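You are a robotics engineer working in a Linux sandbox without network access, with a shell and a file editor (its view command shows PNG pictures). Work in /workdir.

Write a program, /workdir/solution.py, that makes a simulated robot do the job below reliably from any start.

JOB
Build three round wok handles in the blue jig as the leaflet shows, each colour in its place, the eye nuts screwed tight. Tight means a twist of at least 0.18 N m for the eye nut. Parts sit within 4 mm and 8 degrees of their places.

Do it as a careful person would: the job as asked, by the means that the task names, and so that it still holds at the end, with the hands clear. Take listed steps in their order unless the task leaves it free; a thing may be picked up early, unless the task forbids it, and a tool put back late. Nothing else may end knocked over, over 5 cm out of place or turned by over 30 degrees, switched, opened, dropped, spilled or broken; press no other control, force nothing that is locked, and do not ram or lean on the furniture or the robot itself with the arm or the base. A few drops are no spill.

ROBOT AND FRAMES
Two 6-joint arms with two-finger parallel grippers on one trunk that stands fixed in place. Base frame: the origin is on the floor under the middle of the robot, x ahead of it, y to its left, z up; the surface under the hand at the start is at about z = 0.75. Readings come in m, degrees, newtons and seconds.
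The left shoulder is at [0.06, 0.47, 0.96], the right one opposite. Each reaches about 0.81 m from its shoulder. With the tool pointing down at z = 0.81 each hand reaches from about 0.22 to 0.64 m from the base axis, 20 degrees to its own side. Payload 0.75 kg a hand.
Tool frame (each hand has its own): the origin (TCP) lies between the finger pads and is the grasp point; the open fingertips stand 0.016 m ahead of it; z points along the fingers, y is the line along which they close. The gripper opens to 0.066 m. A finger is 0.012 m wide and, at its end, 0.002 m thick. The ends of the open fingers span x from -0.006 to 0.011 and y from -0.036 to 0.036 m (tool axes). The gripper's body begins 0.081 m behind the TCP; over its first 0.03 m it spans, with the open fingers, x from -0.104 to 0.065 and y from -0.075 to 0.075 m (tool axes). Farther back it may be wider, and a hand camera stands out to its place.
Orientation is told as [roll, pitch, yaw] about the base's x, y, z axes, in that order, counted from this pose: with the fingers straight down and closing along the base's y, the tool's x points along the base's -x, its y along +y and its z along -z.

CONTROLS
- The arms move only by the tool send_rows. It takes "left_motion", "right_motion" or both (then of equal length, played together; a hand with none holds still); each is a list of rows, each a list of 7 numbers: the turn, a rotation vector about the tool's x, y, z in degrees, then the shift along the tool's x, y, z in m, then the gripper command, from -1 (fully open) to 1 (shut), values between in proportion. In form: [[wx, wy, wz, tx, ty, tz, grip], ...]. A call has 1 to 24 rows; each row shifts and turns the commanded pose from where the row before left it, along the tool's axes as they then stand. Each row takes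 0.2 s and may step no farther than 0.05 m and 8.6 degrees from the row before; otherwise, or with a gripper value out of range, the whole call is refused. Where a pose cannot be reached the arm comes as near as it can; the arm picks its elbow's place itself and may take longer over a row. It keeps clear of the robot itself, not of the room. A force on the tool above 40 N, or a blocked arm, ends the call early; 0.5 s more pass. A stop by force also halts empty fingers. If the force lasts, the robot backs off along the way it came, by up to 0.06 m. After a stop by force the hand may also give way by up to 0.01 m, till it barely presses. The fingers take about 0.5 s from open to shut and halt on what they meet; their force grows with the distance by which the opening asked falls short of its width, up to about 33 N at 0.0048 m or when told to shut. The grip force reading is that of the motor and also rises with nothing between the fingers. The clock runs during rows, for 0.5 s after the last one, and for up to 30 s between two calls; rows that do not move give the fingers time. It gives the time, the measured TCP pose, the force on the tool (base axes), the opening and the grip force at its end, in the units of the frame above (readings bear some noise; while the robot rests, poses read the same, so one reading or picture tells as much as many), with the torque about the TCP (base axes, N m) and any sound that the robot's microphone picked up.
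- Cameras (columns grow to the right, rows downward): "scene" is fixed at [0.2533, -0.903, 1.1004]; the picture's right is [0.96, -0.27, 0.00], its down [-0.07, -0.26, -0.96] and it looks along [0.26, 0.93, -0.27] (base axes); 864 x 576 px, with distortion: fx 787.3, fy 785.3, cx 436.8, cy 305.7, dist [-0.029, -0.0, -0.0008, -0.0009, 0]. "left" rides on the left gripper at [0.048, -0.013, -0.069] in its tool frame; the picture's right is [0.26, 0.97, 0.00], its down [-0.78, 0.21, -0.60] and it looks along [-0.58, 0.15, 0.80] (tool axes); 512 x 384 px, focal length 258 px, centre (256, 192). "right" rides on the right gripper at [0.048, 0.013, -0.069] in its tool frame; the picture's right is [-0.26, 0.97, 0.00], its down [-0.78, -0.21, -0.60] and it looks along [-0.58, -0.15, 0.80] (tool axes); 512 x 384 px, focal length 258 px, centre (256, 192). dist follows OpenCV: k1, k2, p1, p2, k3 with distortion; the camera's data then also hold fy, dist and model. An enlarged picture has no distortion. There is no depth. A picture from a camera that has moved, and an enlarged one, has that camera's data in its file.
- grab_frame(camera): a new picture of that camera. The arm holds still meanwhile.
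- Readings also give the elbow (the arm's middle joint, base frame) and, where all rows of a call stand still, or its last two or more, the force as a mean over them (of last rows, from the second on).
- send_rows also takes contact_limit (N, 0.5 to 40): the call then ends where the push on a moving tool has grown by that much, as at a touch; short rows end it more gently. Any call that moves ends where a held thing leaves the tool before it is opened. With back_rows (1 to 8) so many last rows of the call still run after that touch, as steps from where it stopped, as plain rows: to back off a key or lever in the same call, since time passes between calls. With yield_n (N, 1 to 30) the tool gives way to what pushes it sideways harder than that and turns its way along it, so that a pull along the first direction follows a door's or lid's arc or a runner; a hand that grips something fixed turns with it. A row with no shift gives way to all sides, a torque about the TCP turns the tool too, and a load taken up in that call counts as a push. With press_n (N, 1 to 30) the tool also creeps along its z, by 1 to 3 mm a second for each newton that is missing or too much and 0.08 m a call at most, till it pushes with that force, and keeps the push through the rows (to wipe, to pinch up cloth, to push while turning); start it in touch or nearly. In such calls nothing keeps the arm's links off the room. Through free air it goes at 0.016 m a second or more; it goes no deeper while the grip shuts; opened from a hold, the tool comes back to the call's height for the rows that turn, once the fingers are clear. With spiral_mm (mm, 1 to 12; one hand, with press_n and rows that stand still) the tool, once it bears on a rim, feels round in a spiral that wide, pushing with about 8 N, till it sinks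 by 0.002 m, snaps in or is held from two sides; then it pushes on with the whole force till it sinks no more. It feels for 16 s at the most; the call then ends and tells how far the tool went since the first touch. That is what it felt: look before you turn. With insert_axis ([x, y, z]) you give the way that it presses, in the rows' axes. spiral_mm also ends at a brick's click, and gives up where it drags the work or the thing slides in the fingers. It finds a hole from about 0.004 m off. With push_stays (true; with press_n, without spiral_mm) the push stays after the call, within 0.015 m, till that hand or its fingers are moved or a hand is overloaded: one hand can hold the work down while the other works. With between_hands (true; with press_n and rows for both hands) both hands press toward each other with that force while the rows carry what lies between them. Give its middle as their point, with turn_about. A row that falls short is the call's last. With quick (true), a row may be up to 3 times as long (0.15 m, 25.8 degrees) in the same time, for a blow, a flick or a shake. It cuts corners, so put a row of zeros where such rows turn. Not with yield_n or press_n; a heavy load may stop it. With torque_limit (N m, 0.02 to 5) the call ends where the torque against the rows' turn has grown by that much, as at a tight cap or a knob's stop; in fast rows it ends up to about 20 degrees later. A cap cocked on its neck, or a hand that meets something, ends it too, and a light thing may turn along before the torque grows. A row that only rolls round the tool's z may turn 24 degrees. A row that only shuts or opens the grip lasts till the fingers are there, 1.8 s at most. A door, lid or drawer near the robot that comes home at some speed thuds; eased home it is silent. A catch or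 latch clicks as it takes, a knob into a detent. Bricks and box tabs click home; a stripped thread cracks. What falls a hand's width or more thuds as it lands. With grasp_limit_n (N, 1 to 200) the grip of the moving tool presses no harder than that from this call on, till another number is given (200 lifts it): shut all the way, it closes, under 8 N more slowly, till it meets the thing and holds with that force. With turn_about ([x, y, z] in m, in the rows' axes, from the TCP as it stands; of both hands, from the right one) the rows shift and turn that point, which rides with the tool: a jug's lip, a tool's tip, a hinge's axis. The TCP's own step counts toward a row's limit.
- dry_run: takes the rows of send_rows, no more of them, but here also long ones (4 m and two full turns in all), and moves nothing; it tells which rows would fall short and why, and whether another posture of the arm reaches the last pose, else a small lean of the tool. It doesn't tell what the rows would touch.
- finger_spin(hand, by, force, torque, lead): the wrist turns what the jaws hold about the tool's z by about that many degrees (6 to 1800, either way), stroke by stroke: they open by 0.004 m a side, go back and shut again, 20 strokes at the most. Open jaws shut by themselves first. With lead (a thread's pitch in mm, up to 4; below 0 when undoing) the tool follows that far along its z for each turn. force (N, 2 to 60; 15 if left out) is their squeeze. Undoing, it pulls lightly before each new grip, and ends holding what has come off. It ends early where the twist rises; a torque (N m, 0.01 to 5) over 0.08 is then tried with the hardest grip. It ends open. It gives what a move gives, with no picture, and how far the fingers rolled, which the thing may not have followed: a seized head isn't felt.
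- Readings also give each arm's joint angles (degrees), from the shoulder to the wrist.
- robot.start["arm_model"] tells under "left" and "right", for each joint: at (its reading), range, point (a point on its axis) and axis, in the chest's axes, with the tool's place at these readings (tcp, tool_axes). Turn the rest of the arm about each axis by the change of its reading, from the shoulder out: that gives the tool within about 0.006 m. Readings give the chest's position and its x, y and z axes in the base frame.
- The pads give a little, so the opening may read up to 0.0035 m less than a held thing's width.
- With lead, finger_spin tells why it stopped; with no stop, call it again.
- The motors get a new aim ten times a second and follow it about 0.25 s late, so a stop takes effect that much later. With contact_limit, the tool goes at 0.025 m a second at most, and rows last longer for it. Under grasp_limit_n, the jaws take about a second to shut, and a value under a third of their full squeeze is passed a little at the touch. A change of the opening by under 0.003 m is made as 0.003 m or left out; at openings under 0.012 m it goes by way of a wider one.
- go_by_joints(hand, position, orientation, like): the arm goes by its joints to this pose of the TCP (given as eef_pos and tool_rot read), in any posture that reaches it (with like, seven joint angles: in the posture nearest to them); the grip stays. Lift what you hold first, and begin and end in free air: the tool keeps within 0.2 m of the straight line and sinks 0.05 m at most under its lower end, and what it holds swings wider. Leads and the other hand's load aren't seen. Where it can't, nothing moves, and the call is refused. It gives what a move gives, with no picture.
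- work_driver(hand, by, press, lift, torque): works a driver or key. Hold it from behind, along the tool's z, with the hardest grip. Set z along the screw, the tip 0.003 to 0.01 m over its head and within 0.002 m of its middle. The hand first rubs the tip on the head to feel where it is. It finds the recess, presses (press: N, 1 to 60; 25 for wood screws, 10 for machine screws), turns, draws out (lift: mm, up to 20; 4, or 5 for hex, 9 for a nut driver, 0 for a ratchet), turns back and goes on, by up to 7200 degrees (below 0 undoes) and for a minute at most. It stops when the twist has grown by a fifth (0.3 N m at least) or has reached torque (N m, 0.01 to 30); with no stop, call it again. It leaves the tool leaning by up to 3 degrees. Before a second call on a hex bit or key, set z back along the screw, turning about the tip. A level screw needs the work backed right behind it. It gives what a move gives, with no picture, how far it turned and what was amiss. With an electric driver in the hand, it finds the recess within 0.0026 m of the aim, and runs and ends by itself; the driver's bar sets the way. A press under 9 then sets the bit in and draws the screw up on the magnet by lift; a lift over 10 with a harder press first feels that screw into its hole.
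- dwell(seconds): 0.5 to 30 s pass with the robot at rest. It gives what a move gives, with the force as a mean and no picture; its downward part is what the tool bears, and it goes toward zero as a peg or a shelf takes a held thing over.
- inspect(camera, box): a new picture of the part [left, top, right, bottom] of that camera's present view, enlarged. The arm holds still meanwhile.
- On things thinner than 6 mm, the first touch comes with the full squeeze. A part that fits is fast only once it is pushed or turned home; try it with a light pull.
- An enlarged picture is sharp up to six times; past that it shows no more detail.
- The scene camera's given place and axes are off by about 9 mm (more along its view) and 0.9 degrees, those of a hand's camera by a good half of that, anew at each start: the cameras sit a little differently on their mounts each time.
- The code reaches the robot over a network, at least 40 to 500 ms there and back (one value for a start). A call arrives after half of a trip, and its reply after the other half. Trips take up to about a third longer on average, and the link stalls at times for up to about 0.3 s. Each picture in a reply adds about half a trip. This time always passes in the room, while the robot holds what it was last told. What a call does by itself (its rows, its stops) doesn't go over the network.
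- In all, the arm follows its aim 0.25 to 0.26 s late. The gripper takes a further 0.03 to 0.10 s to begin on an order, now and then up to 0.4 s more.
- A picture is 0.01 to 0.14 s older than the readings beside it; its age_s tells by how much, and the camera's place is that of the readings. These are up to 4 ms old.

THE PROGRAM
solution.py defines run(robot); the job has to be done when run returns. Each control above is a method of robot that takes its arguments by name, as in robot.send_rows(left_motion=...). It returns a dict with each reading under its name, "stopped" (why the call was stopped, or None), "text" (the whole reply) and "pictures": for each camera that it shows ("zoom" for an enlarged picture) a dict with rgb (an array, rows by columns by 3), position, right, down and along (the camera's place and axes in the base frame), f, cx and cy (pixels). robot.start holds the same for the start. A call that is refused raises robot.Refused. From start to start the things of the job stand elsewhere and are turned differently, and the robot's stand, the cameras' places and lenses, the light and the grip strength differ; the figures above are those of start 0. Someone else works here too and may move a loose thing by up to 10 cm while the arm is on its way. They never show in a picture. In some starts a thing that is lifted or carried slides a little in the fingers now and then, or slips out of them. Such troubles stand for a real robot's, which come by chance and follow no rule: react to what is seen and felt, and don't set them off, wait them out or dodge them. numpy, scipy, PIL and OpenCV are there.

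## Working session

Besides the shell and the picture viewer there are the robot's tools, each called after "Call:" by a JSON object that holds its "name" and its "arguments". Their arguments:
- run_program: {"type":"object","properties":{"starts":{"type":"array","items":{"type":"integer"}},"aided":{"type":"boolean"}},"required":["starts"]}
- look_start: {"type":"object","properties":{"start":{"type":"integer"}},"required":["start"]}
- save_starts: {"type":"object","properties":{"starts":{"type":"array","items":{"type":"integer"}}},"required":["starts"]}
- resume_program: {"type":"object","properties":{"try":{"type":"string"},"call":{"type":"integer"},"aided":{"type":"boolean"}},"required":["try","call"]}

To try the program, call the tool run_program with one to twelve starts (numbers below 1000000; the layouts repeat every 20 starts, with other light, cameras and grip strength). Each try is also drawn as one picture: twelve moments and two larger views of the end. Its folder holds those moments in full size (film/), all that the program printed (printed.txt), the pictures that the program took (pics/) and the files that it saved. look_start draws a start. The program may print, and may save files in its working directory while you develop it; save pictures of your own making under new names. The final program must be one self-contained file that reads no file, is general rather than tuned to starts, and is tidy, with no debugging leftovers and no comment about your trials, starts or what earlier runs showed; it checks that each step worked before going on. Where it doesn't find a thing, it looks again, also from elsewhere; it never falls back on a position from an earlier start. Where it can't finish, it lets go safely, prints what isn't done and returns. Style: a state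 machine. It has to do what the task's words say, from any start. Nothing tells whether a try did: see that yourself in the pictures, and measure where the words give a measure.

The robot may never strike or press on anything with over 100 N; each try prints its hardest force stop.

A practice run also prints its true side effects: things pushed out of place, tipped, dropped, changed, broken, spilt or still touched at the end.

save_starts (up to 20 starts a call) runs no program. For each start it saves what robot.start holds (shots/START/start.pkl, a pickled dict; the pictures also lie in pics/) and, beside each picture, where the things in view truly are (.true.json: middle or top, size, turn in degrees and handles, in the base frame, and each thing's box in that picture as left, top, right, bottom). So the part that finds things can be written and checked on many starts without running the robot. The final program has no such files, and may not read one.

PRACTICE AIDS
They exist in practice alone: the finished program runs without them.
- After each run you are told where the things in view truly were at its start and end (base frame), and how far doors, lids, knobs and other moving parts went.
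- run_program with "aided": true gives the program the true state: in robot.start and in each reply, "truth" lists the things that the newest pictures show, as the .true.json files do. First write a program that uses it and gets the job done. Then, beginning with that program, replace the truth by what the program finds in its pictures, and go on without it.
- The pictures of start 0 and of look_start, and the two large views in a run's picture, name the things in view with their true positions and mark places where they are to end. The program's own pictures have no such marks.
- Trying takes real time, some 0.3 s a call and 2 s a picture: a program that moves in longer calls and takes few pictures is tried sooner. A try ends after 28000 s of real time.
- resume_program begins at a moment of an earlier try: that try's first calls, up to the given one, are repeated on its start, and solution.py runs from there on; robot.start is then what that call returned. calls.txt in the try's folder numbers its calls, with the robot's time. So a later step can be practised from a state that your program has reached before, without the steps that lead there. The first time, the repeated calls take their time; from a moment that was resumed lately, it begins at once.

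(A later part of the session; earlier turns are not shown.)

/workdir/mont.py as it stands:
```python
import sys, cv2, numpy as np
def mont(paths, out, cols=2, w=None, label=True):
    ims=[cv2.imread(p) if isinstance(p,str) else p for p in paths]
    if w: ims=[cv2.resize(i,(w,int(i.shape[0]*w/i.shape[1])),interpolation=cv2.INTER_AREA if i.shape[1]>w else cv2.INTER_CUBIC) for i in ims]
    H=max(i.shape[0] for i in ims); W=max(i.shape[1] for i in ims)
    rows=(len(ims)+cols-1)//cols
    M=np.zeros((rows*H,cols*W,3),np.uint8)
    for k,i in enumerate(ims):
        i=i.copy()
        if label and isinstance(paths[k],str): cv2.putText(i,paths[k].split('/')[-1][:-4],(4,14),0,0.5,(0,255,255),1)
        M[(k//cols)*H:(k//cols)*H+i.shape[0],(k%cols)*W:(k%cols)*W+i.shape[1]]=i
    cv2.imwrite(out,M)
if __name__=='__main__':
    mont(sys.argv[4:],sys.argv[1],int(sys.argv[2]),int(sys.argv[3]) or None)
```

View /workdir/v/a.png

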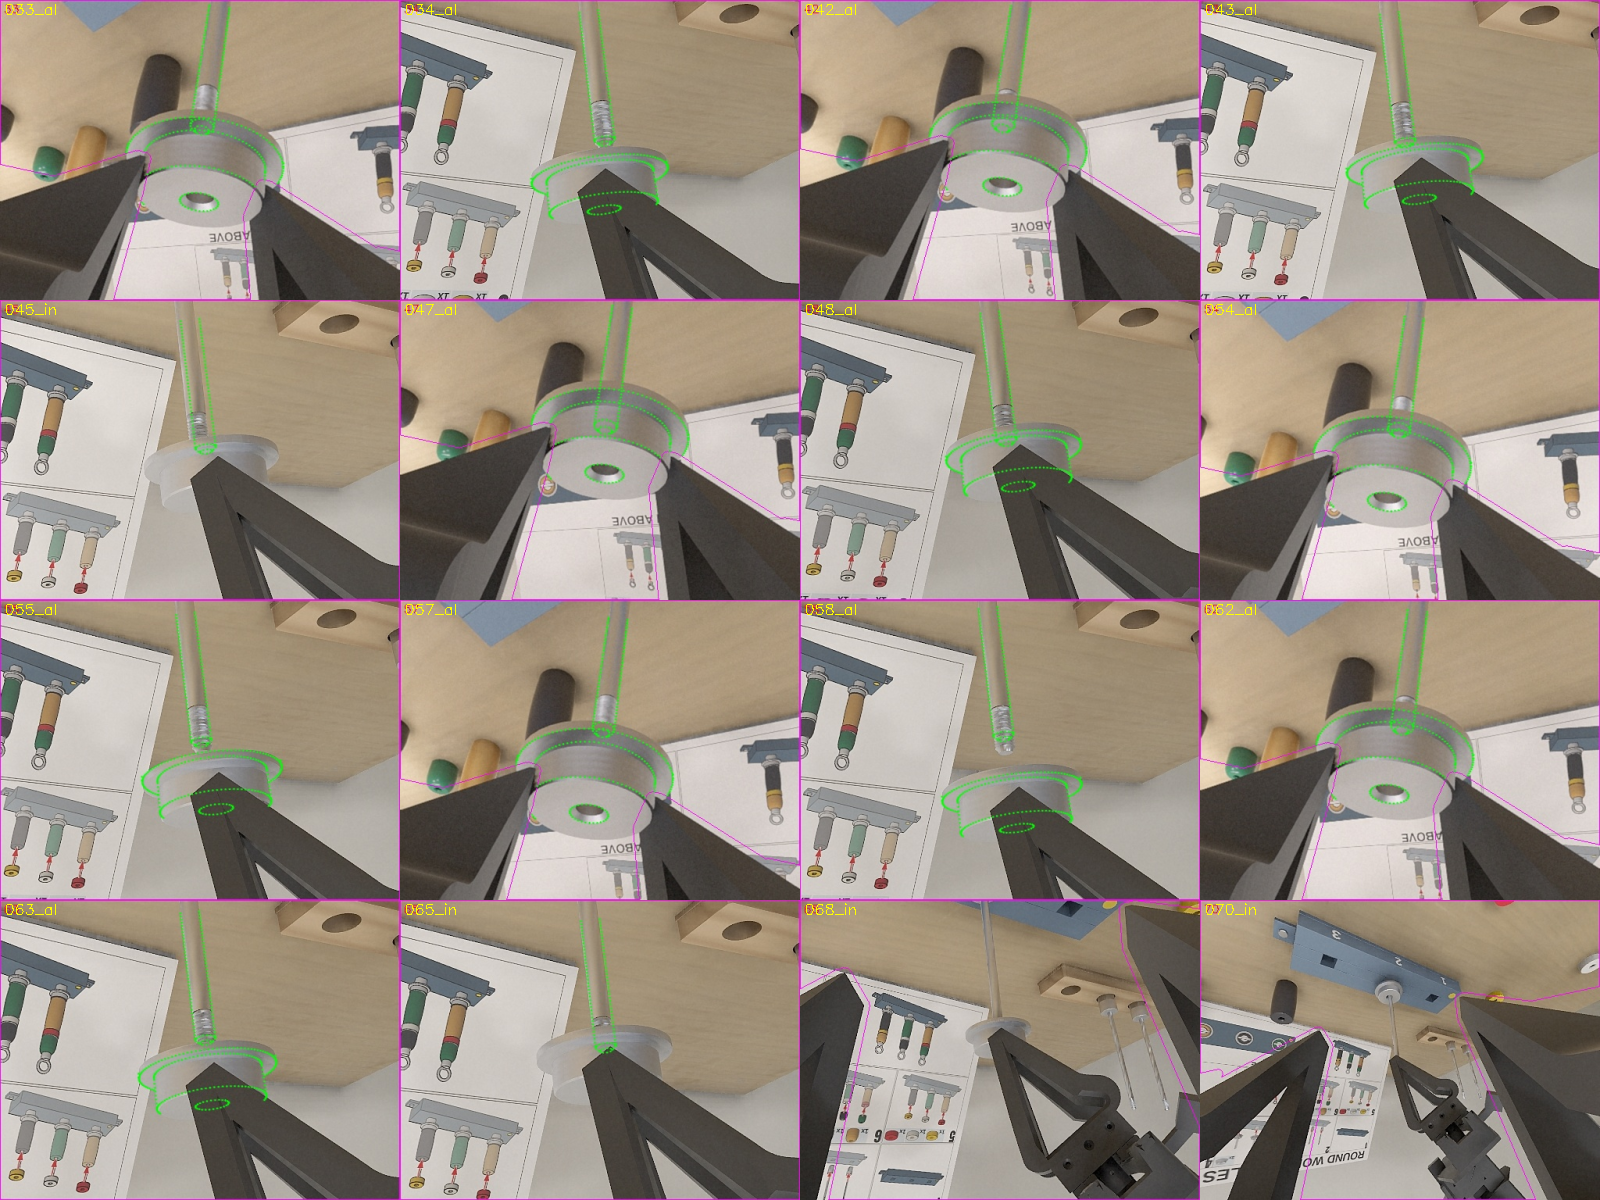

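```bash
cd /workdir && ls -la . src dev runs && wc -l src/* && cat build.sh last.sh && cat src/a_geo.py src/b_shapes.py
```

```text
.:
total 88
drwxr-xr-x  9 agent agent  4096 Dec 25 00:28 .
drwxr-xr-x 22 root  root   4096 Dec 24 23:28 ..
-rwxr-xr-x  1 agent agent   198 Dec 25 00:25 build.sh
drwxr-xr-x  2 agent agent  4096 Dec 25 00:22 dev
-rwxr-xr-x  1 agent agent   208 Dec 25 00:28 last.sh
-rw-r--r--  1 agent agent   805 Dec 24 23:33 mont.py
drwxr-xr-x  2 agent agent  4096 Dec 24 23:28 pics
drwxr-xr-x 15 agent agent  4096 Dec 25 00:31 runs
drwxr-xr-x 22 agent agent  4096 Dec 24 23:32 shots
-rw-r--r--  1 agent agent 40130 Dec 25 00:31 solution.py
drwxr-xr-x  2 agent agent  4096 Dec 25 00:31 src
drwxr-xr-x  3 agent agent  4096 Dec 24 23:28 start0
drwxr-xr-x  2 agent agent  4096 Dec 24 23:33 v

dev:
total 31760
drwxr-xr-x 2 agent agent     4096 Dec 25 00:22 .
drwxr-xr-x 9 agent agent     4096 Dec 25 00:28 ..
-rw-r--r-- 1 agent agent     4082 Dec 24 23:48 arm0.py
-rw-r--r-- 1 agent agent     1557 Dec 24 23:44 ba0.py
-rw-r--r-- 1 agent agent     3663 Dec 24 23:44 ba1.py
-rw-r--r-- 1 agent agent     2213 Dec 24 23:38 base.py
-rw-r--r-- 1 agent agent    51754 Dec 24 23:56 cal0.pkl
-rw-r--r-- 1 agent agent    51754 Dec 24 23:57 cal1.pkl
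-rw-r--r-- 1 agent agent     1924 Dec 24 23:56 cal1.py
-rw-r--r-- 1 agent agent     1951 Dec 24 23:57 cal2.py
-rw-r--r-- 1 agent agent    51754 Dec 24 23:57 cal3.pkl
-rw-r--r-- 1 agent agent     3206 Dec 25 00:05 fing.py
-rw-r--r-- 1 agent agent      517 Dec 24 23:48 geo0.py
-rw-r--r-- 1 agent agent     1762 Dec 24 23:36 jigs.pkl
-rw-r--r-- 1 agent agent     2248 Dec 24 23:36 jigs.py
-rw-r--r-- 1 agent agent     1081 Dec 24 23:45 kin0.py
-rw-r--r-- 1 agent agent    33785 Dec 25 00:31 lib.py
-rw-r--r-- 1 agent agent 19801941 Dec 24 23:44 log4.pkl
-rw-r--r-- 1 agent agent 12403500 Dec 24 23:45 meta4.pkl
-rw-r--r-- 1 agent agent      968 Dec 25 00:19 off.py
-rw-r--r-- 1 agent agent      778 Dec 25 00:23 state1.pkl
-rw-r--r-- 1 agent agent      778 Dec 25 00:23 state3.pkl
-rw-r--r-- 1 agent agent      602 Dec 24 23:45 t1.py
-rw-r--r-- 1 agent agent      524 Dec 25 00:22 t10.py
-rw-r--r-- 1 agent agent     1129 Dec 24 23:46 t2.py
-rw-r--r-- 1 agent agent      592 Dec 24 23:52 t3.py
-rw-r--r-- 1 agent agent      517 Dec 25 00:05 t4.py
-rw-r--r-- 1 agent agent      805 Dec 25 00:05 t5.py
-rw-r--r-- 1 agent agent      786 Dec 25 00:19 t6.py
-rw-r--r-- 1 agent agent     1649 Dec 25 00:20 t7.py
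-rw-r--r-- 1 agent agent      949 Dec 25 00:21 t8.py
-rw-r--r-- 1 agent agent      536 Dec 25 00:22 t9.py
-rw-r--r-- 1 agent agent     8071 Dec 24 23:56 vis0.py

runs:
total 60
drwxr-xr-x 15 agent agent 4096 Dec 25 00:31 .
drwxr-xr-x  9 agent agent 4096 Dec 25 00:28 ..
drwxr-xr-x  4 agent agent 4096 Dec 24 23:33 002_start0
drwxr-xr-x  4 agent agent 4096 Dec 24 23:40 003_start0
drwxr-xr-x  4 agent agent 4096 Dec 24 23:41 004_start0
drwxr-xr-x  4 agent agent 4096 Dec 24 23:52 005_start0
drwxr-xr-x  4 agent agent 4096 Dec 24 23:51 005_start1
drwxr-xr-x  4 agent agent 4096 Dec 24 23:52 005_start3
drwxr-xr-x  4 agent agent 4096 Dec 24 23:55 006_start0
drwxr-xr-x  4 agent agent 4096 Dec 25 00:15 007_start1
drwxr-xr-x  4 agent agent 4096 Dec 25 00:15 007_start3
drwxr-xr-x  4 agent agent 4096 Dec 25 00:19 008_start3
drwxr-xr-x  4 agent agent 4096 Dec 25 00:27 009_start3
drwxr-xr-x  4 agent agent 4096 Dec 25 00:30 010_start3
drwxr-xr-x  4 agent agent 4096 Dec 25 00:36 011_start3

src:
total 80
drwxr-xr-x 2 agent agent 4096 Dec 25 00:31 .
drwxr-xr-x 9 agent agent 4096 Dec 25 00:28 ..
-rw-r--r-- 1 agent agent 2252 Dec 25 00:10 a_geo.py
-rw-r--r-- 1 agent agent 6286 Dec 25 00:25 b_shapes.py
-rw-r--r-- 1 agent agent 9749 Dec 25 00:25 c_view.py
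-rw-r--r-- 1 agent agent 8562 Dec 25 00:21 d_arm.py
-rw-r--r-- 1 agent agent 2220 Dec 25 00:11 dbg.py
-rw-r--r-- 1 agent agent 4716 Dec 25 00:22 e_calib.py
-rw-r--r-- 1 agent agent 2777 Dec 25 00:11 x1.py
-rw-r--r-- 1 agent agent 1420 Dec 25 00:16 x2.py
-rw-r--r-- 1 agent agent 1007 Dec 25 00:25 x3.py
-rw-r--r-- 1 agent agent 1496 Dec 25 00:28 x4.py
-rw-r--r-- 1 agent agent 4849 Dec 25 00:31 xl.py
   89 src/a_geo.py
  137 src/b_shapes.py
  179 src/c_view.py
  170 src/d_arm.py
   40 src/dbg.py
   90 src/e_calib.py
   46 src/x1.py
   32 src/x2.py
   19 src/x3.py
   24 src/x4.py
   75 src/xl.py
  901 total
#!/bin/bash
# usage: build.sh experiment.py
cd /workdir; cat src/[a-h]_*.py src/dbg.py ${1:+src/xl.py src/$1} > solution.py; cat src/[a-h]_*.py src/dbg.py > dev/lib.py; python3 -c "import solution"
#!/bin/bash
cd /workdir; d=$(ls -d runs/* | tail -1); echo $d; cat $d/out.txt; tail -5 $d/printed.txt; ls $d/*.jpg >/dev/null 2>&1 && python3 mont.py v/a.png ${1:-4} ${2:-480} $(ls $d/*.jpg | tail -${3:-16})
"""Builds three round wok handles in the blue jig, as the leaflet shows."""
from collections import namedtuple

import cv2
import numpy as np
from scipy.optimize import least_squares
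from scipy.spatial.transform import Rotation

MM = 1e-3
DEG = np.pi / 180
TABLE = 0.75
UP = np.array([0.0, 0.0, 1.0])
FINGERS_DOWN = np.diag([-1.0, 1.0, -1.0])


# ---------------------------------------------------------------- geometry

def turn(vector):
    return cv2.Rodrigues(np.asarray(vector, float))[0]


def turn_vector(matrix):
    return Rotation.from_matrix(matrix).as_rotvec()


def frame(place=(0, 0, 0), axes=None):
    pose = np.eye(4)
    pose[:3, 3] = place
    if axes is not None:
        pose[:3, :3] = axes
    return pose


def frame_from_columns(place, columns):
    return frame(place, Rotation.from_matrix(np.transpose(columns)).as_matrix())


def inverse(pose):
    return frame(-pose[:3, :3].T @ pose[:3, 3], pose[:3, :3].T)


def nudge(six):
    return frame(six[:3], turn(six[3:6]))


def moved(pose, shift):
    return frame(shift) @ pose


def apply(pose, points):
    return np.asarray(points) @ pose[:3, :3].T + pose[:3, 3]


def unit(vectors):
    return vectors / np.maximum(np.linalg.norm(vectors, axis=-1, keepdims=True), 1e-12)


def difference(start, end):
    """Shift and turn, in base axes, that lead from one pose to the other."""
    return np.r_[end[:3, 3] - start[:3, 3], turn_vector(end[:3, :3] @ start[:3, :3].T)]


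def between(start, end, share):
    step = difference(start, end) * share
    return frame(start[:3, 3] + step[:3], turn(step[3:]) @ start[:3, :3])


def steps_needed(start, end, shift, angle):
    step = difference(start, end)
    return max(1, int(np.ceil(max(np.linalg.norm(step[:3]) / shift, np.linalg.norm(step[3:]) / angle))))


def heading(angle):
    return np.array([np.cos(angle), np.sin(angle), 0.0])


def hand_axes(azimuth, lean):
    """Fingers down, leaning toward the azimuth, and closing along a level line."""
    return turn(UP * azimuth) @ turn([0, -lean, 0]) @ FINGERS_DOWN


def wrapped(angle, period=2 * np.pi):
    return (angle + period / 2) % period - period / 2


def level_distance(a, b):
    return np.linalg.norm(np.asarray(a)[..., :2] - np.asarray(b)[..., :2], axis=-1)


# ---------------------------------------------------------------- shapes
# A shape gives the edges that an eye at a given place sees, as points and tangents. Sizes are written in mm.

SIGHT_STEPS = np.r_[0.3, 0.6, 1, 1.5, 2:12, 12:70:2.5] * MM


def line(start, end, spacing):
    count = max(1, int(round(np.linalg.norm(end - start) / spacing)))
    shares = (np.arange(count)[:, None] + 0.5) / count
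    return start + shares * (end - start), np.tile(unit(end - start), (count, 1))


def circle(radius, centre, spacing):
    a = np.linspace(0, 2 * np.pi, max(8, int(2 * np.pi * radius / spacing)), endpoint=False)
    return centre + radius * np.c_[np.cos(a), np.sin(a), 0 * a], np.c_[-np.sin(a), np.cos(a), 0 * a]


def corners(half_x, half_y, centre):
    return centre + np.array([(-1, -1, 0), (1, -1, 0), (1, 1, 0), (-1, 1, 0)]) * (half_x, half_y, 0)


def rectangle(half_x, half_y, centre, spacing):
    points = corners(half_x, half_y, centre)
    return [line(a, b, spacing) for a, b in zip(points, np.roll(points, 1, 0))]


def box(half_x, half_y, height, spacing):
    uprights = [line(foot, foot + UP * height, spacing) for foot in corners(half_x, half_y, 0)]
    return rectangle(half_x, half_y, 0, spacing) + rectangle(half_x, half_y, UP * height, spacing) + uprights


class Shape:
    def edges(self, eye, spacing):
        raise NotImplementedError

    def contains(self, points):
        return np.zeros(points.shape[:-1], bool)

    def hides(self, points, eye):
        return self.contains(points[:, None] + SIGHT_STEPS[:, None] * unit(eye - points)[:, None]).any(1)

    def outline(self, eye, spacing):
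        points, tangents = map(np.vstack, zip(*self.edges(eye, spacing)))
        seen = ~self.hides(points, eye)
        return points[seen], tangents[seen]


class Turned(Shape):
    """A round body: its profile as (radius, height) from the foot up, and the circles that show as edges."""

    def __init__(self, profile, circles):
        self.profile = np.array(profile, float) * MM
        self.circles = np.array(circles, float).reshape(-1, 2) * MM
        self.radius, self.height = self.profile.max(0)

    def contains(self, points):
        heights = self.profile[:, 1] + np.arange(len(self.profile)) * 1e-8
        radii = np.interp(points[..., 2], heights, self.profile[:, 0], left=0, right=0)
        return np.hypot(points[..., 0], points[..., 1]) < radii - 0.06 * MM

    def edges(self, eye, spacing):
        found = [circle(radius, UP * height, spacing) for radius, height in self.circles]
        for (r0, z0), (r1, z1) in zip(self.profile, self.profile[1:]):
            if z1 - z0 < 1.2 * MM:
                continue
            cosine = (r0 + (r1 - r0) / (z1 - z0) * (eye[2] - z0)) / max(np.hypot(*eye[:2]), 1e-9)
            for side in (-1, 1) if abs(cosine) < 1 else ():
                out = heading(np.arctan2(eye[1], eye[0]) + side * np.arccos(cosine))
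                found.append(line(out * r0 + UP * z0, out * r1 + UP * z1, spacing))
        return found


class EyeNut(Turned):
    """A collar with a ring on top; the ring lies in the x-z plane."""

    def __init__(self, radius=9, collar=11, ring=13.25, tube=2.5, middle=24.25):
        super().__init__([(radius, 0), (radius, collar)], [(radius, 0), (radius, collar)])
        self.ring, self.tube, self.middle = ring * MM, tube * MM, middle * MM
        self.radius, self.height = self.ring + self.tube, self.middle + self.ring + self.tube

    def contains(self, points):
        off_ring = np.hypot(np.hypot(points[..., 0], points[..., 2] - self.middle) - self.ring, points[..., 1])
        return super().contains(points) | (off_ring < self.tube - 0.15 * MM)

    def edges(self, eye, spacing):
        points, tangents = (v[:, [0, 2, 1]] for v in circle(self.ring, 0, spacing))
        points = points + UP * self.middle
        across = unit(np.cross(tangents, eye - points)) * self.tube
        return super().edges(eye, spacing) + [(points + across, tangents), (points - across, tangents)]


class JigBlock(Shape):
    half_x, half_y, height, pocket, pitch = np.array([32, 125, 25.7, 8.4, 85]) * MM
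    dot, dot_radius = np.array([-20, 113, 25.7]) * MM, 6 * MM

    def hull(self):
        return np.vstack([corners(self.half_x, self.half_y, UP * z) for z in (0, self.height)])

    def mouth(self, place):
        return np.array([0, (1 - place) * self.pitch, self.height])

    def contains(self, points):
        return (abs(points) < np.array([self.half_x, self.half_y, self.height]) - 0.1 * MM).all(-1)

    def edges(self, eye, spacing):
        found = box(self.half_x, self.half_y, self.height, 2 * spacing) + [circle(self.dot_radius, self.dot, spacing)]
        for place in range(3):
            found += rectangle(self.pocket, self.pocket, self.mouth(place), spacing)
        return found


class Fingers(Shape):
    """Both fingers, in the tool's frame."""
    SHARP = [[(8.3, 0, 15.7), (-1.5, 0, 15.7)], [(-1.5, 0, 15.7), (-15.7, 4, -25)], [(8.3, 2.2, 15.7), (15.6, 17.7, -20)]]
    BULK = [[(8.3, 0, 15.7), (-1.5, 0, 15.7), (8.3, 2.2, 15.7), (-27, 5, -55), (23, 5, -55), (23, 34, -55), (-27, 34, -55)],
            [(25, 3, -30), (25, 26, -30), (28, 3, -42), (28, 34, -42), (15, 3, -60), (15, 34, -60)]]

    def __init__(self, width):
        self.width = width

    def both(self, groups):
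        return [(np.array(g) * MM + (0, self.width / 2, 0)) * (1, side, 1) for g in groups for side in (-1, 1)]

    def edges(self, eye, spacing):
        return [line(a + 0.07 * (b - a), b - 0.07 * (b - a), np.linalg.norm(b - a) / 16) for a, b in self.both(self.SHARP)]


JIG = JigBlock()
ROD = Turned([(11, 21), (11, 34.5), (3, 34.5), (3, 158.8), (1.8, 160)], [(11, 21), (11, 34.5), (3, 158.8)])
TIP = Turned([(3, -45), (3, -1.2), (1.8, 0)], [(3, -1.2), (1.8, 0)])
GUARD = Turned([(20, 0), (20, 2.2), (15.7, 2.2), (15.7, 11.5), (15.2, 12)], [(20, 2.2), (15.7, 2.2), (15.7, 11.5), (4.8, 12)])
LONG = Turned([(13.9, 0), (15.2, 15.5), (15.7, 31), (15.2, 46.5), (13.9, 62)], [(13.9, 0), (13.9, 62), (4.8, 62)])
BAND = Turned([(15.2, 0), (15.7, 0.5), (15.7, 11.5), (15.2, 12)], [(15.7, 0.5), (15.7, 11.5), (4.8, 12)])
END = Turned([(14.75, 0), (15.7, 10), (15.45, 17), (14.6, 23), (13.1, 27), (10.3, 30)], [(14.75, 0), (10.3, 30), (4.8, 30)])
NUT = EyeNut()
```

```bash
cd /workdir && cat src/c_view.py src/d_arm.py
```

```text
# ---------------------------------------------------------------- pictures

class View:
    """A picture of a hand's camera, with the arm's joint angles and opening at that moment."""

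    def __init__(self, picture, arm, joints, width):
        self.arm, self.joints, self.width = arm, joints, width
        self.focal, self.centre = picture["f"], np.array([picture["cx"], picture["cy"]]) - 0.5
        self.rgb = np.asarray(picture["rgb"])
        logs = np.log(self.rgb.astype(np.float32) + 25)
        tones = np.dstack([logs.mean(2), 1.5 * (logs[..., 0] - logs[..., 1]), 1.5 * (logs[..., 1] - logs[..., 2])])
        tones = cv2.GaussianBlur(tones, (0, 0), 0.9)
        self.slopes = [cv2.Sobel(tones, -1, 1, 0, scale=1 / 8), cv2.Sobel(tones, -1, 0, 1, scale=1 / 8)]
        self.free = np.ones(self.rgb.shape[:2], np.uint8)
        self.maps = None

    def camera(self):
        return self.arm.camera(self.joints)

    def project(self, points):
        """Pixels of points that are given in the camera's frame."""
        return self.focal * points[..., :2] / np.maximum(points[..., 2:], 2 * MM) + self.centre

    def pixels(self, points):
        return self.project(apply(inverse(self.camera()), points))

    def on_level(self, pixels, height):
        camera = self.camera()
        rays = np.c_[(pixels - self.centre) / self.focal, np.ones(len(pixels))] @ camera[:3, :3].T
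        return camera[:3, 3] + rays * (height - camera[2, 3]) / np.minimum(rays[:, 2:], -1e-3)

    def patch(self, points, margin=0):
        """Mask of the hull of points that are given in the camera's frame."""
        hull = cv2.convexHull(np.clip(self.project(points), -2e4, 2e4).round().astype(np.int32))
        mask = cv2.fillConvexPoly(np.zeros_like(self.free), hull, 1)
        return cv2.polylines(mask, [hull], True, 1, 2 * margin + 1)

    def leave_out_fingers(self):
        for points in Fingers(self.width).both(Fingers.BULK):
            self.free &= 1 - self.patch(apply(inverse(self.arm.mount), points), 2 + int(self.focal / 150))

    def shows(self, pixels):
        rows, columns = self.free.shape
        inside = ((pixels > 3) & (pixels < (columns - 4, rows - 4))).all(-1)
        whole = pixels[inside].round().astype(int)
        inside[inside] = self.free[whole[:, 1], whole[:, 0]] > 0
        return inside

    def slope_along(self, pixels, directions):
        """How fast brightness and colour change at these pixels along these directions."""
        u, v = pixels[..., 0].astype(np.float32), pixels[..., 1].astype(np.float32)
        return sum(cv2.remap(self.slopes[k], u, v, cv2.INTER_LINEAR) * directions[..., k, None] for k in (0, 1))

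    def edge_maps(self):
        """For each of eight directions, how clearly an edge across it lies near each pixel (0 to 255)."""
        if self.maps is None:
            self.maps = []
            for cosine, sine, _ in map(heading, np.arange(8) * np.pi / 8):
                across = np.linalg.norm(self.slopes[0] * cosine + self.slopes[1] * sine, axis=2)
                along = np.linalg.norm(self.slopes[1] * cosine - self.slopes[0] * sine, axis=2)
                clear = np.maximum(across - along, 0)
                clear = cv2.dilate(np.uint8(255 * clear / (clear + 0.02)), np.ones((3, 3)))
                self.maps.append(cv2.GaussianBlur(clear, (0, 0), 1))
            self.maps = np.array(self.maps)
        return self.maps

    def colour_at(self, points):
        pixels = self.pixels(points)
        whole = pixels[self.shows(pixels)].round().astype(int)
        return np.median(self.rgb[whole[:, 1], whole[:, 0]], axis=0) + 5.0 if len(whole) else np.full(3, np.nan)

    def blue(self):
        """Mask of what has the jig's colour, judged against the table."""
        logs = np.log(cv2.GaussianBlur(self.rgb, (0, 0), 1.2).astype(np.float32) + 8)
        coolness = logs[..., 2] - logs[..., 0]
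        return (coolness > np.percentile(coolness[self.free > 0], 20) + 0.53).astype(np.uint8) * self.free


Sight = namedtuple("Sight", "view shape pose")
Fit = namedtuple("Fit", "values support spread")


def contour(sight, apart=4):
    """The shape's visible edge points, with their pixels and their normals in the picture."""
    view, shape, pose = sight
    spacing = apart * max(np.linalg.norm(pose[:3, 3]), 0.05) / view.focal
    points, tangents = shape.outline(inverse(pose)[:3, 3], spacing)
    ahead = apply(pose, points)
    pixels = view.project(ahead)
    shown = view.shows(pixels) & (ahead[:, 2] > 0.02)
    along = unit(view.project(apply(pose, points + 0.1 * MM * tangents)) - pixels)[shown]
    return points[shown], pixels[shown], np.c_[along[:, 1], -along[:, 0]]


def direction_bins(normals):
    return (np.arctan2(normals[..., 1], normals[..., 0]) * 8 / np.pi).round().astype(int) % 8


def best_shift(sight, reach):
    """The shift across the line of sight, of up to reach m, that lays the shape best on the picture's edges."""
    view, _, pose = sight
    points, pixels, normals = contour(sight)
    if len(points) < 4:
        return np.zeros(3)
    metres = np.median(apply(pose, points)[:, 2]) / view.focal
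    span = int(reach / metres) + 1
    maps = np.pad(np.where(view.free, view.edge_maps(), np.uint8(40)), ((0, 0), (span, span), (span, span)), constant_values=40)
    votes = np.zeros((2 * span + 1, 2 * span + 1), np.float32)
    for (u, v), direction in zip(pixels.round().astype(int), direction_bins(normals)):
        votes += maps[direction, v:v + 2 * span + 1, u:u + 2 * span + 1]
    offsets = np.arange(-span, span + 1) ** 2 / span ** 2
    return np.r_[np.subtract(cv2.minMaxLoc(votes * (1 - 0.12 * (offsets + offsets[:, None])))[3], span) * metres, 0]


def nearest_edges(view, pixels, normals, reach):
    """How far along each normal the best edge lies, and how clear that edge is (0 to 1)."""
    offsets = np.arange(-np.ceil(2.5 * reach) - 1, np.ceil(2.5 * reach) + 1.1, 0.5)
    probes = pixels[:, None] + offsets[:, None] * normals[:, None]
    beside = 1.3 * np.c_[-normals[:, 1], normals[:, 0]][:, None]
    strength = np.linalg.norm(sum(view.slope_along(probes + k * beside, normals[:, None]) for k in (-1, 0, 1)), axis=2) / 3
    peak = np.zeros(strength.shape, bool)
    peak[:, 1:-1] = (strength[:, 1:-1] >= strength[:, :-2]) & (strength[:, 1:-1] > strength[:, 2:])
    merit = peak * strength ** 2.5 / (strength ** 2 + 0.02 ** 2) * np.exp(-0.5 * (offsets / reach) ** 2)
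    rows, best = np.arange(len(pixels)), np.clip(merit.argmax(1), 1, len(offsets) - 2)
    before, top, after = (strength[rows, best + k] for k in (-1, 0, 1))
    fine = np.clip(0.5 * (before - after) / np.minimum(before - 2 * top + after, -1e-9), -0.5, 0.5)
    return offsets[best] + 0.5 * fine, peak[rows, best] * top ** 2 / (top ** 2 + 0.015 ** 2)


def fit_edges(model, doubt, start=None, reaches=(6, 4, 3, 2, 1.5, 1.2, 1, 1)):
    """Finds the values for which the sights that model(values) gives lie on the pictures' edges.

    The values are expected to be zero, give or take their doubt. The result tells for each sight
    which share of its outline the picture bears out (not a number where it is out of view)."""
    doubt = np.array(doubt, float)
    scaled = np.zeros(len(doubt)) if start is None else start / doubt
    for reach in reaches:
        sights = model(scaled * doubt)
        marks = [contour(sight) for sight in sights]
        used = [k for k, mark in enumerate(marks) if len(mark[0]) > 3]
        if not used:
            return Fit(scaled * doubt, np.full(len(sights), np.nan), doubt)
        offsets, clarity = map(np.concatenate, zip(*[nearest_edges(sights[k].view, *marks[k][1:], reach) for k in used]))

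        def drift(values):
            now = model(values * doubt)
            return np.concatenate([((now[k].view.project(apply(now[k].pose, marks[k][0])) - marks[k][1]) * marks[k][2]).sum(1)
                                   for k in used])

        slopes = np.stack([drift(scaled + 1e-3 * axis) * 1e3 for axis in np.eye(len(doubt))], 1)
        step = np.zeros(len(doubt))
        for _ in range(4):
            weights = clarity / (1 + ((slopes @ step - offsets) / (0.6 * reach)) ** 2) / (2 * reach) ** 2
            normal = slopes.T @ (weights[:, None] * slopes) + np.eye(len(doubt))
            step = np.linalg.solve(normal, slopes.T @ (weights * offsets) - scaled)
        scaled = scaled + step
    borne_out = clarity * np.exp(-0.5 * ((slopes @ step - offsets) / 0.8) ** 2)
    support = np.full(len(sights), np.nan)
    support[used] = [part.mean() for part in np.split(borne_out, np.cumsum([len(marks[k][0]) for k in used])[:-1])]
    return Fit(scaled * doubt, support, np.sqrt(np.diag(np.linalg.inv(normal))) * doubt)


def sighting(view, shape, guess, reach, tilt=0.3 * DEG, spin=1e-5, depth=2 * MM):
    """The pose of a shape that one picture shows within reach of the guess, and its support."""
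    to_camera = inverse(view.camera())
    pose = moved(to_camera @ guess, best_shift(Sight(view, shape, to_camera @ guess), reach))
    fit = fit_edges(lambda values: [Sight(view, shape, moved(pose, values[:3]) @ frame(axes=turn(values[3:])))],
                    [2 * MM, 2 * MM, depth, tilt, tilt, spin], reaches=(5, 4, 3, 2, 1.5, 1.2, 1))
    pose = moved(pose, fit.values[:3]) @ frame(axes=turn(fit.values[3:]))
    return view.camera() @ pose, np.nan_to_num(fit.support[0])


def merged(views, point, vectors):
    """One vector from what each view makes of it; a view has little say along its own line of sight."""
    sights = [unit(point - view.camera()[:3, 3]) for view in views]
    weights = [np.eye(3) - 0.97 * np.outer(sight, sight) for sight in sights]
    return np.linalg.solve(sum(weights), sum(weight @ vector for weight, vector in zip(weights, vectors)))


# ---------------------------------------------------------------- arms

class Trouble(Exception):
    """A step did not work out."""


class Arm:
    """One arm with its hand's camera. Poses are true ones: the readings, corrected by the calibration."""
    JOINTS = [0, 1, 3, 4, 5, 6]
    LEAD = np.array([0.06, 0.95, 0.18, 0.08, 0.08, 0.08]) * DEG
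    WEIGHTS = np.array([1, 1, 1, 0.2, 0.2, 0.2])
    OPENING = 0.066

    def __init__(self, robot, side):
        self.robot, self.side = robot, side
        model, chest = robot.start["arm_model"][side], np.array(robot.start["chest position"])
        self.rest = np.radians(model["at"])[self.JOINTS]
        self.limits = np.radians(model["range"])[self.JOINTS]
        self.axes = unit(np.array(model["axis"])[self.JOINTS])
        self.pivots = np.array(model["point"])[self.JOINTS] + chest
        self.rest_pose = frame_from_columns(np.array(model["tcp"]) + chest, model["tool_axes"])
        self.shoulder = self.pivots[1]
        self.told_mount = inverse(self.rest_pose) @ self.told_camera(robot.start["pictures"][side])
        self.mount, self.offsets = self.told_mount, np.zeros(6)
        self.lead, self.grip = np.zeros(6), -1.0
        self.note(robot.start)

    @staticmethod
    def told_camera(picture):
        return frame_from_columns(picture["position"], [picture["right"], picture["down"], picture["along"]])

    def chain(self, joints, with_slopes=False):
        """The tool's pose at these joint angles and, if asked for, how it moves with each of them."""
        pose, axes, pivots = np.eye(4), [], []
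        for axis, pivot, angle in zip(self.axes, self.pivots, joints - self.rest):
            axes.append(pose[:3, :3] @ axis)
            pivots.append(apply(pose, pivot))
            swing = turn(axis * angle)
            pose = pose @ frame(pivot - swing @ pivot, swing)
        pose = pose @ self.rest_pose
        if not with_slopes:
            return pose
        return pose, np.vstack([np.cross(axes, pose[:3, 3] - np.array(pivots)).T, np.transpose(axes)])

    def solve(self, goal, joints, rounds=25, damping=1e-6):
        for _ in range(rounds):
            pose, slopes = self.chain(joints, True)
            slopes = slopes * self.WEIGHTS[:, None]
            step = np.linalg.solve(slopes.T @ slopes + damping * np.eye(6), slopes.T @ (difference(pose, goal) * self.WEIGHTS))
            joints = joints + step * min(1, 0.3 / max(abs(step).max(), 1e-9))
            if abs(step).max() < 1e-5:
                break
        return joints

    def note(self, reply):
        told = frame(reply[self.side + "_eef_pos"],
                     Rotation.from_euler("xyz", reply[self.side + "_tool_rot"], degrees=True).as_matrix() @ FINGERS_DOWN)
        self.joints = self.solve(told, np.radians(reply[self.side + "_joint angles"])[self.JOINTS], 1, 0.015)
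        self.width = reply[self.side + "_gripper_width"]
        self.reply = reply

    @property
    def pose(self):
        return self.chain(self.joints + self.offsets)

    def camera(self, joints):
        return self.chain(joints + self.offsets) @ self.mount

    def bearing(self, point):
        return np.arctan2(point[1] - self.shoulder[1], point[0] - self.shoulder[0])

    def stretch(self, pose):
        """Distance from the shoulder to the wrist when the tool has this pose."""
        return np.linalg.norm(apply(pose, (0, 0, -0.2)) - self.shoulder)

    def posture(self, pose):
        """Joint angles for a pose, with the elbow up and the wrist bent down."""
        swing = wrapped(self.bearing(pose[:3, 3]) - self.bearing(self.rest_pose[:3, 3])) * self.axes[0][2]
        return self.solve(pose, np.array([self.rest[0] + swing, 0.5, 1.2, 0, 1.0, 0]), 40)

    def can_take(self, pose, bend=14 * DEG):
        if self.stretch(pose) > 0.596:
            return False
        joints = self.posture(pose)
        return (abs(difference(self.chain(joints), pose)).max() < 1e-3 and joints[4] > bend and abs(joints[3]) < 80 * DEG
                and (joints > self.limits[:, 0] + 0.1).all() and (joints < self.limits[:, 1] - 0.1).all())

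    def rows(self, start, end):
        count = steps_needed(start, end, 0.048, 8.3 * DEG)
        poses = [between(start, end, k / count) for k in range(count + 1)]
        steps = [inverse(a) @ b for a, b in zip(poses, poses[1:])]
        return [[*np.degrees(turn_vector(s[:3, :3])).tolist(), *s[:3, 3].tolist(), self.grip] for s in steps]

    def send(self, rows, **options):
        for first in range(0, len(rows), 24):
            self.note(self.robot.send_rows(**{self.side + "_motion": rows[first:first + 24]}, **options))
            if self.reply["stopped"]:
                break
        return self.reply["stopped"]

    def follow(self, path, **options):
        """Plays a list of joint angles, and tells why it was stopped, if it was.

        Friction lets a joint follow only when its command leads it. So a lead is added in the
        direction of travel, and taken off at the end lest the joint creep on."""
        at, lead, commands = self.joints, self.lead, [self.joints + self.lead]
        for joints in path:
            moving = abs(joints - at) > 0.08 * self.LEAD
            at, lead = np.where(moving, joints, at), np.where(moving, np.sign(joints - at) * self.LEAD, lead)
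            commands.append(at + lead)
        poses = [self.chain(joints) for joints in commands + [at + lead, at]]
        stopped = self.send([row for a, b in zip(poses, poses[1:]) for row in self.rows(a, b)], **options)
        self.lead = lead if stopped else np.zeros(6)
        return stopped

    def go(self, *goals, pace=0.04, **options):
        """Moves in straight lines through the goals, easing in and out, by at most so many m a row."""
        path, pose, joints = [], self.pose, self.joints + self.offsets
        for goal in goals:
            count = steps_needed(pose, goal, pace / 1.5, 5 * DEG) + 2
            for share in np.arange(1, count + 1) / count:
                joints = self.solve(between(pose, goal, share ** 2 * (3 - 2 * share)), joints)
                path.append(joints - self.offsets)
            pose = goal
        return self.follow(path, **options)

    def dipped(self, depth):
        """The joint angles with the tool that much lower by a turn of the shoulder alone."""
        slopes = self.chain(self.joints + self.offsets, True)[1]
        return self.joints - np.eye(6)[1] * depth / slopes[2, 1]

    def dip(self, depth, **options):
        """Lowers the tool by the shoulder alone: the other joints stay stuck, so it does not wander."""
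        count = int(abs(depth) / (1.5 * MM)) + 2
        return self.follow([self.dipped(depth * (k + 1) / count) for k in range(count)], **options)

    def settle(self, goal, across=0.5 * MM, along=1.2 * MM, tries=5):
        """Corrects the tool's place till it is that near the goal, level and in height."""
        for _ in range(tries):
            miss = difference(self.pose, goal)
            if np.hypot(*miss[:2]) < across and abs(miss[2]) < along:
                break
            self.go(goal)

    def set_jaws(self, width, **options):
        self.grip = float(np.clip(1 - 2 * width / self.OPENING, -1, 1))
        self.send([[0, 0, 0, 0, 0, 0, self.grip]] * 2, **options)

    def look(self, point=None, zoom=1):
        """A picture of this hand's camera, enlarged around a point if one is given."""
        if point is None:
            picture = self.robot.grab_frame(camera=self.side)["pictures"][self.side]
        else:
            whole = self.robot.start["pictures"][self.side]
            size = np.array(np.shape(whole["rgb"])[1::-1])
            ahead = apply(inverse(self.camera(self.joints)), point)
            half = size / zoom / 2
            middle = np.clip(whole["f"] * ahead[:2] / ahead[2] + (whole["cx"], whole["cy"]), half, size - half)
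            picture = self.robot.inspect(camera=self.side, box=np.r_[middle - half, middle + half].round(1).tolist())["pictures"]["zoom"]
        joints = self.solve(self.told_camera(picture) @ inverse(self.told_mount), self.joints, 2, 1e-4)
        view = View(picture, self, joints, self.width)
        view.leave_out_fingers()
        return view

    def viewing(self, point, axes, distance, above_centre=0.0):
        """The tool's pose, with these axes, from which the camera sees the point that far away."""
        sight = axes @ self.mount[:3, :3] @ (0, -np.sin(above_centre), np.cos(above_centre))
        return frame(point - sight * distance - axes @ self.mount[:3, 3], axes)
```

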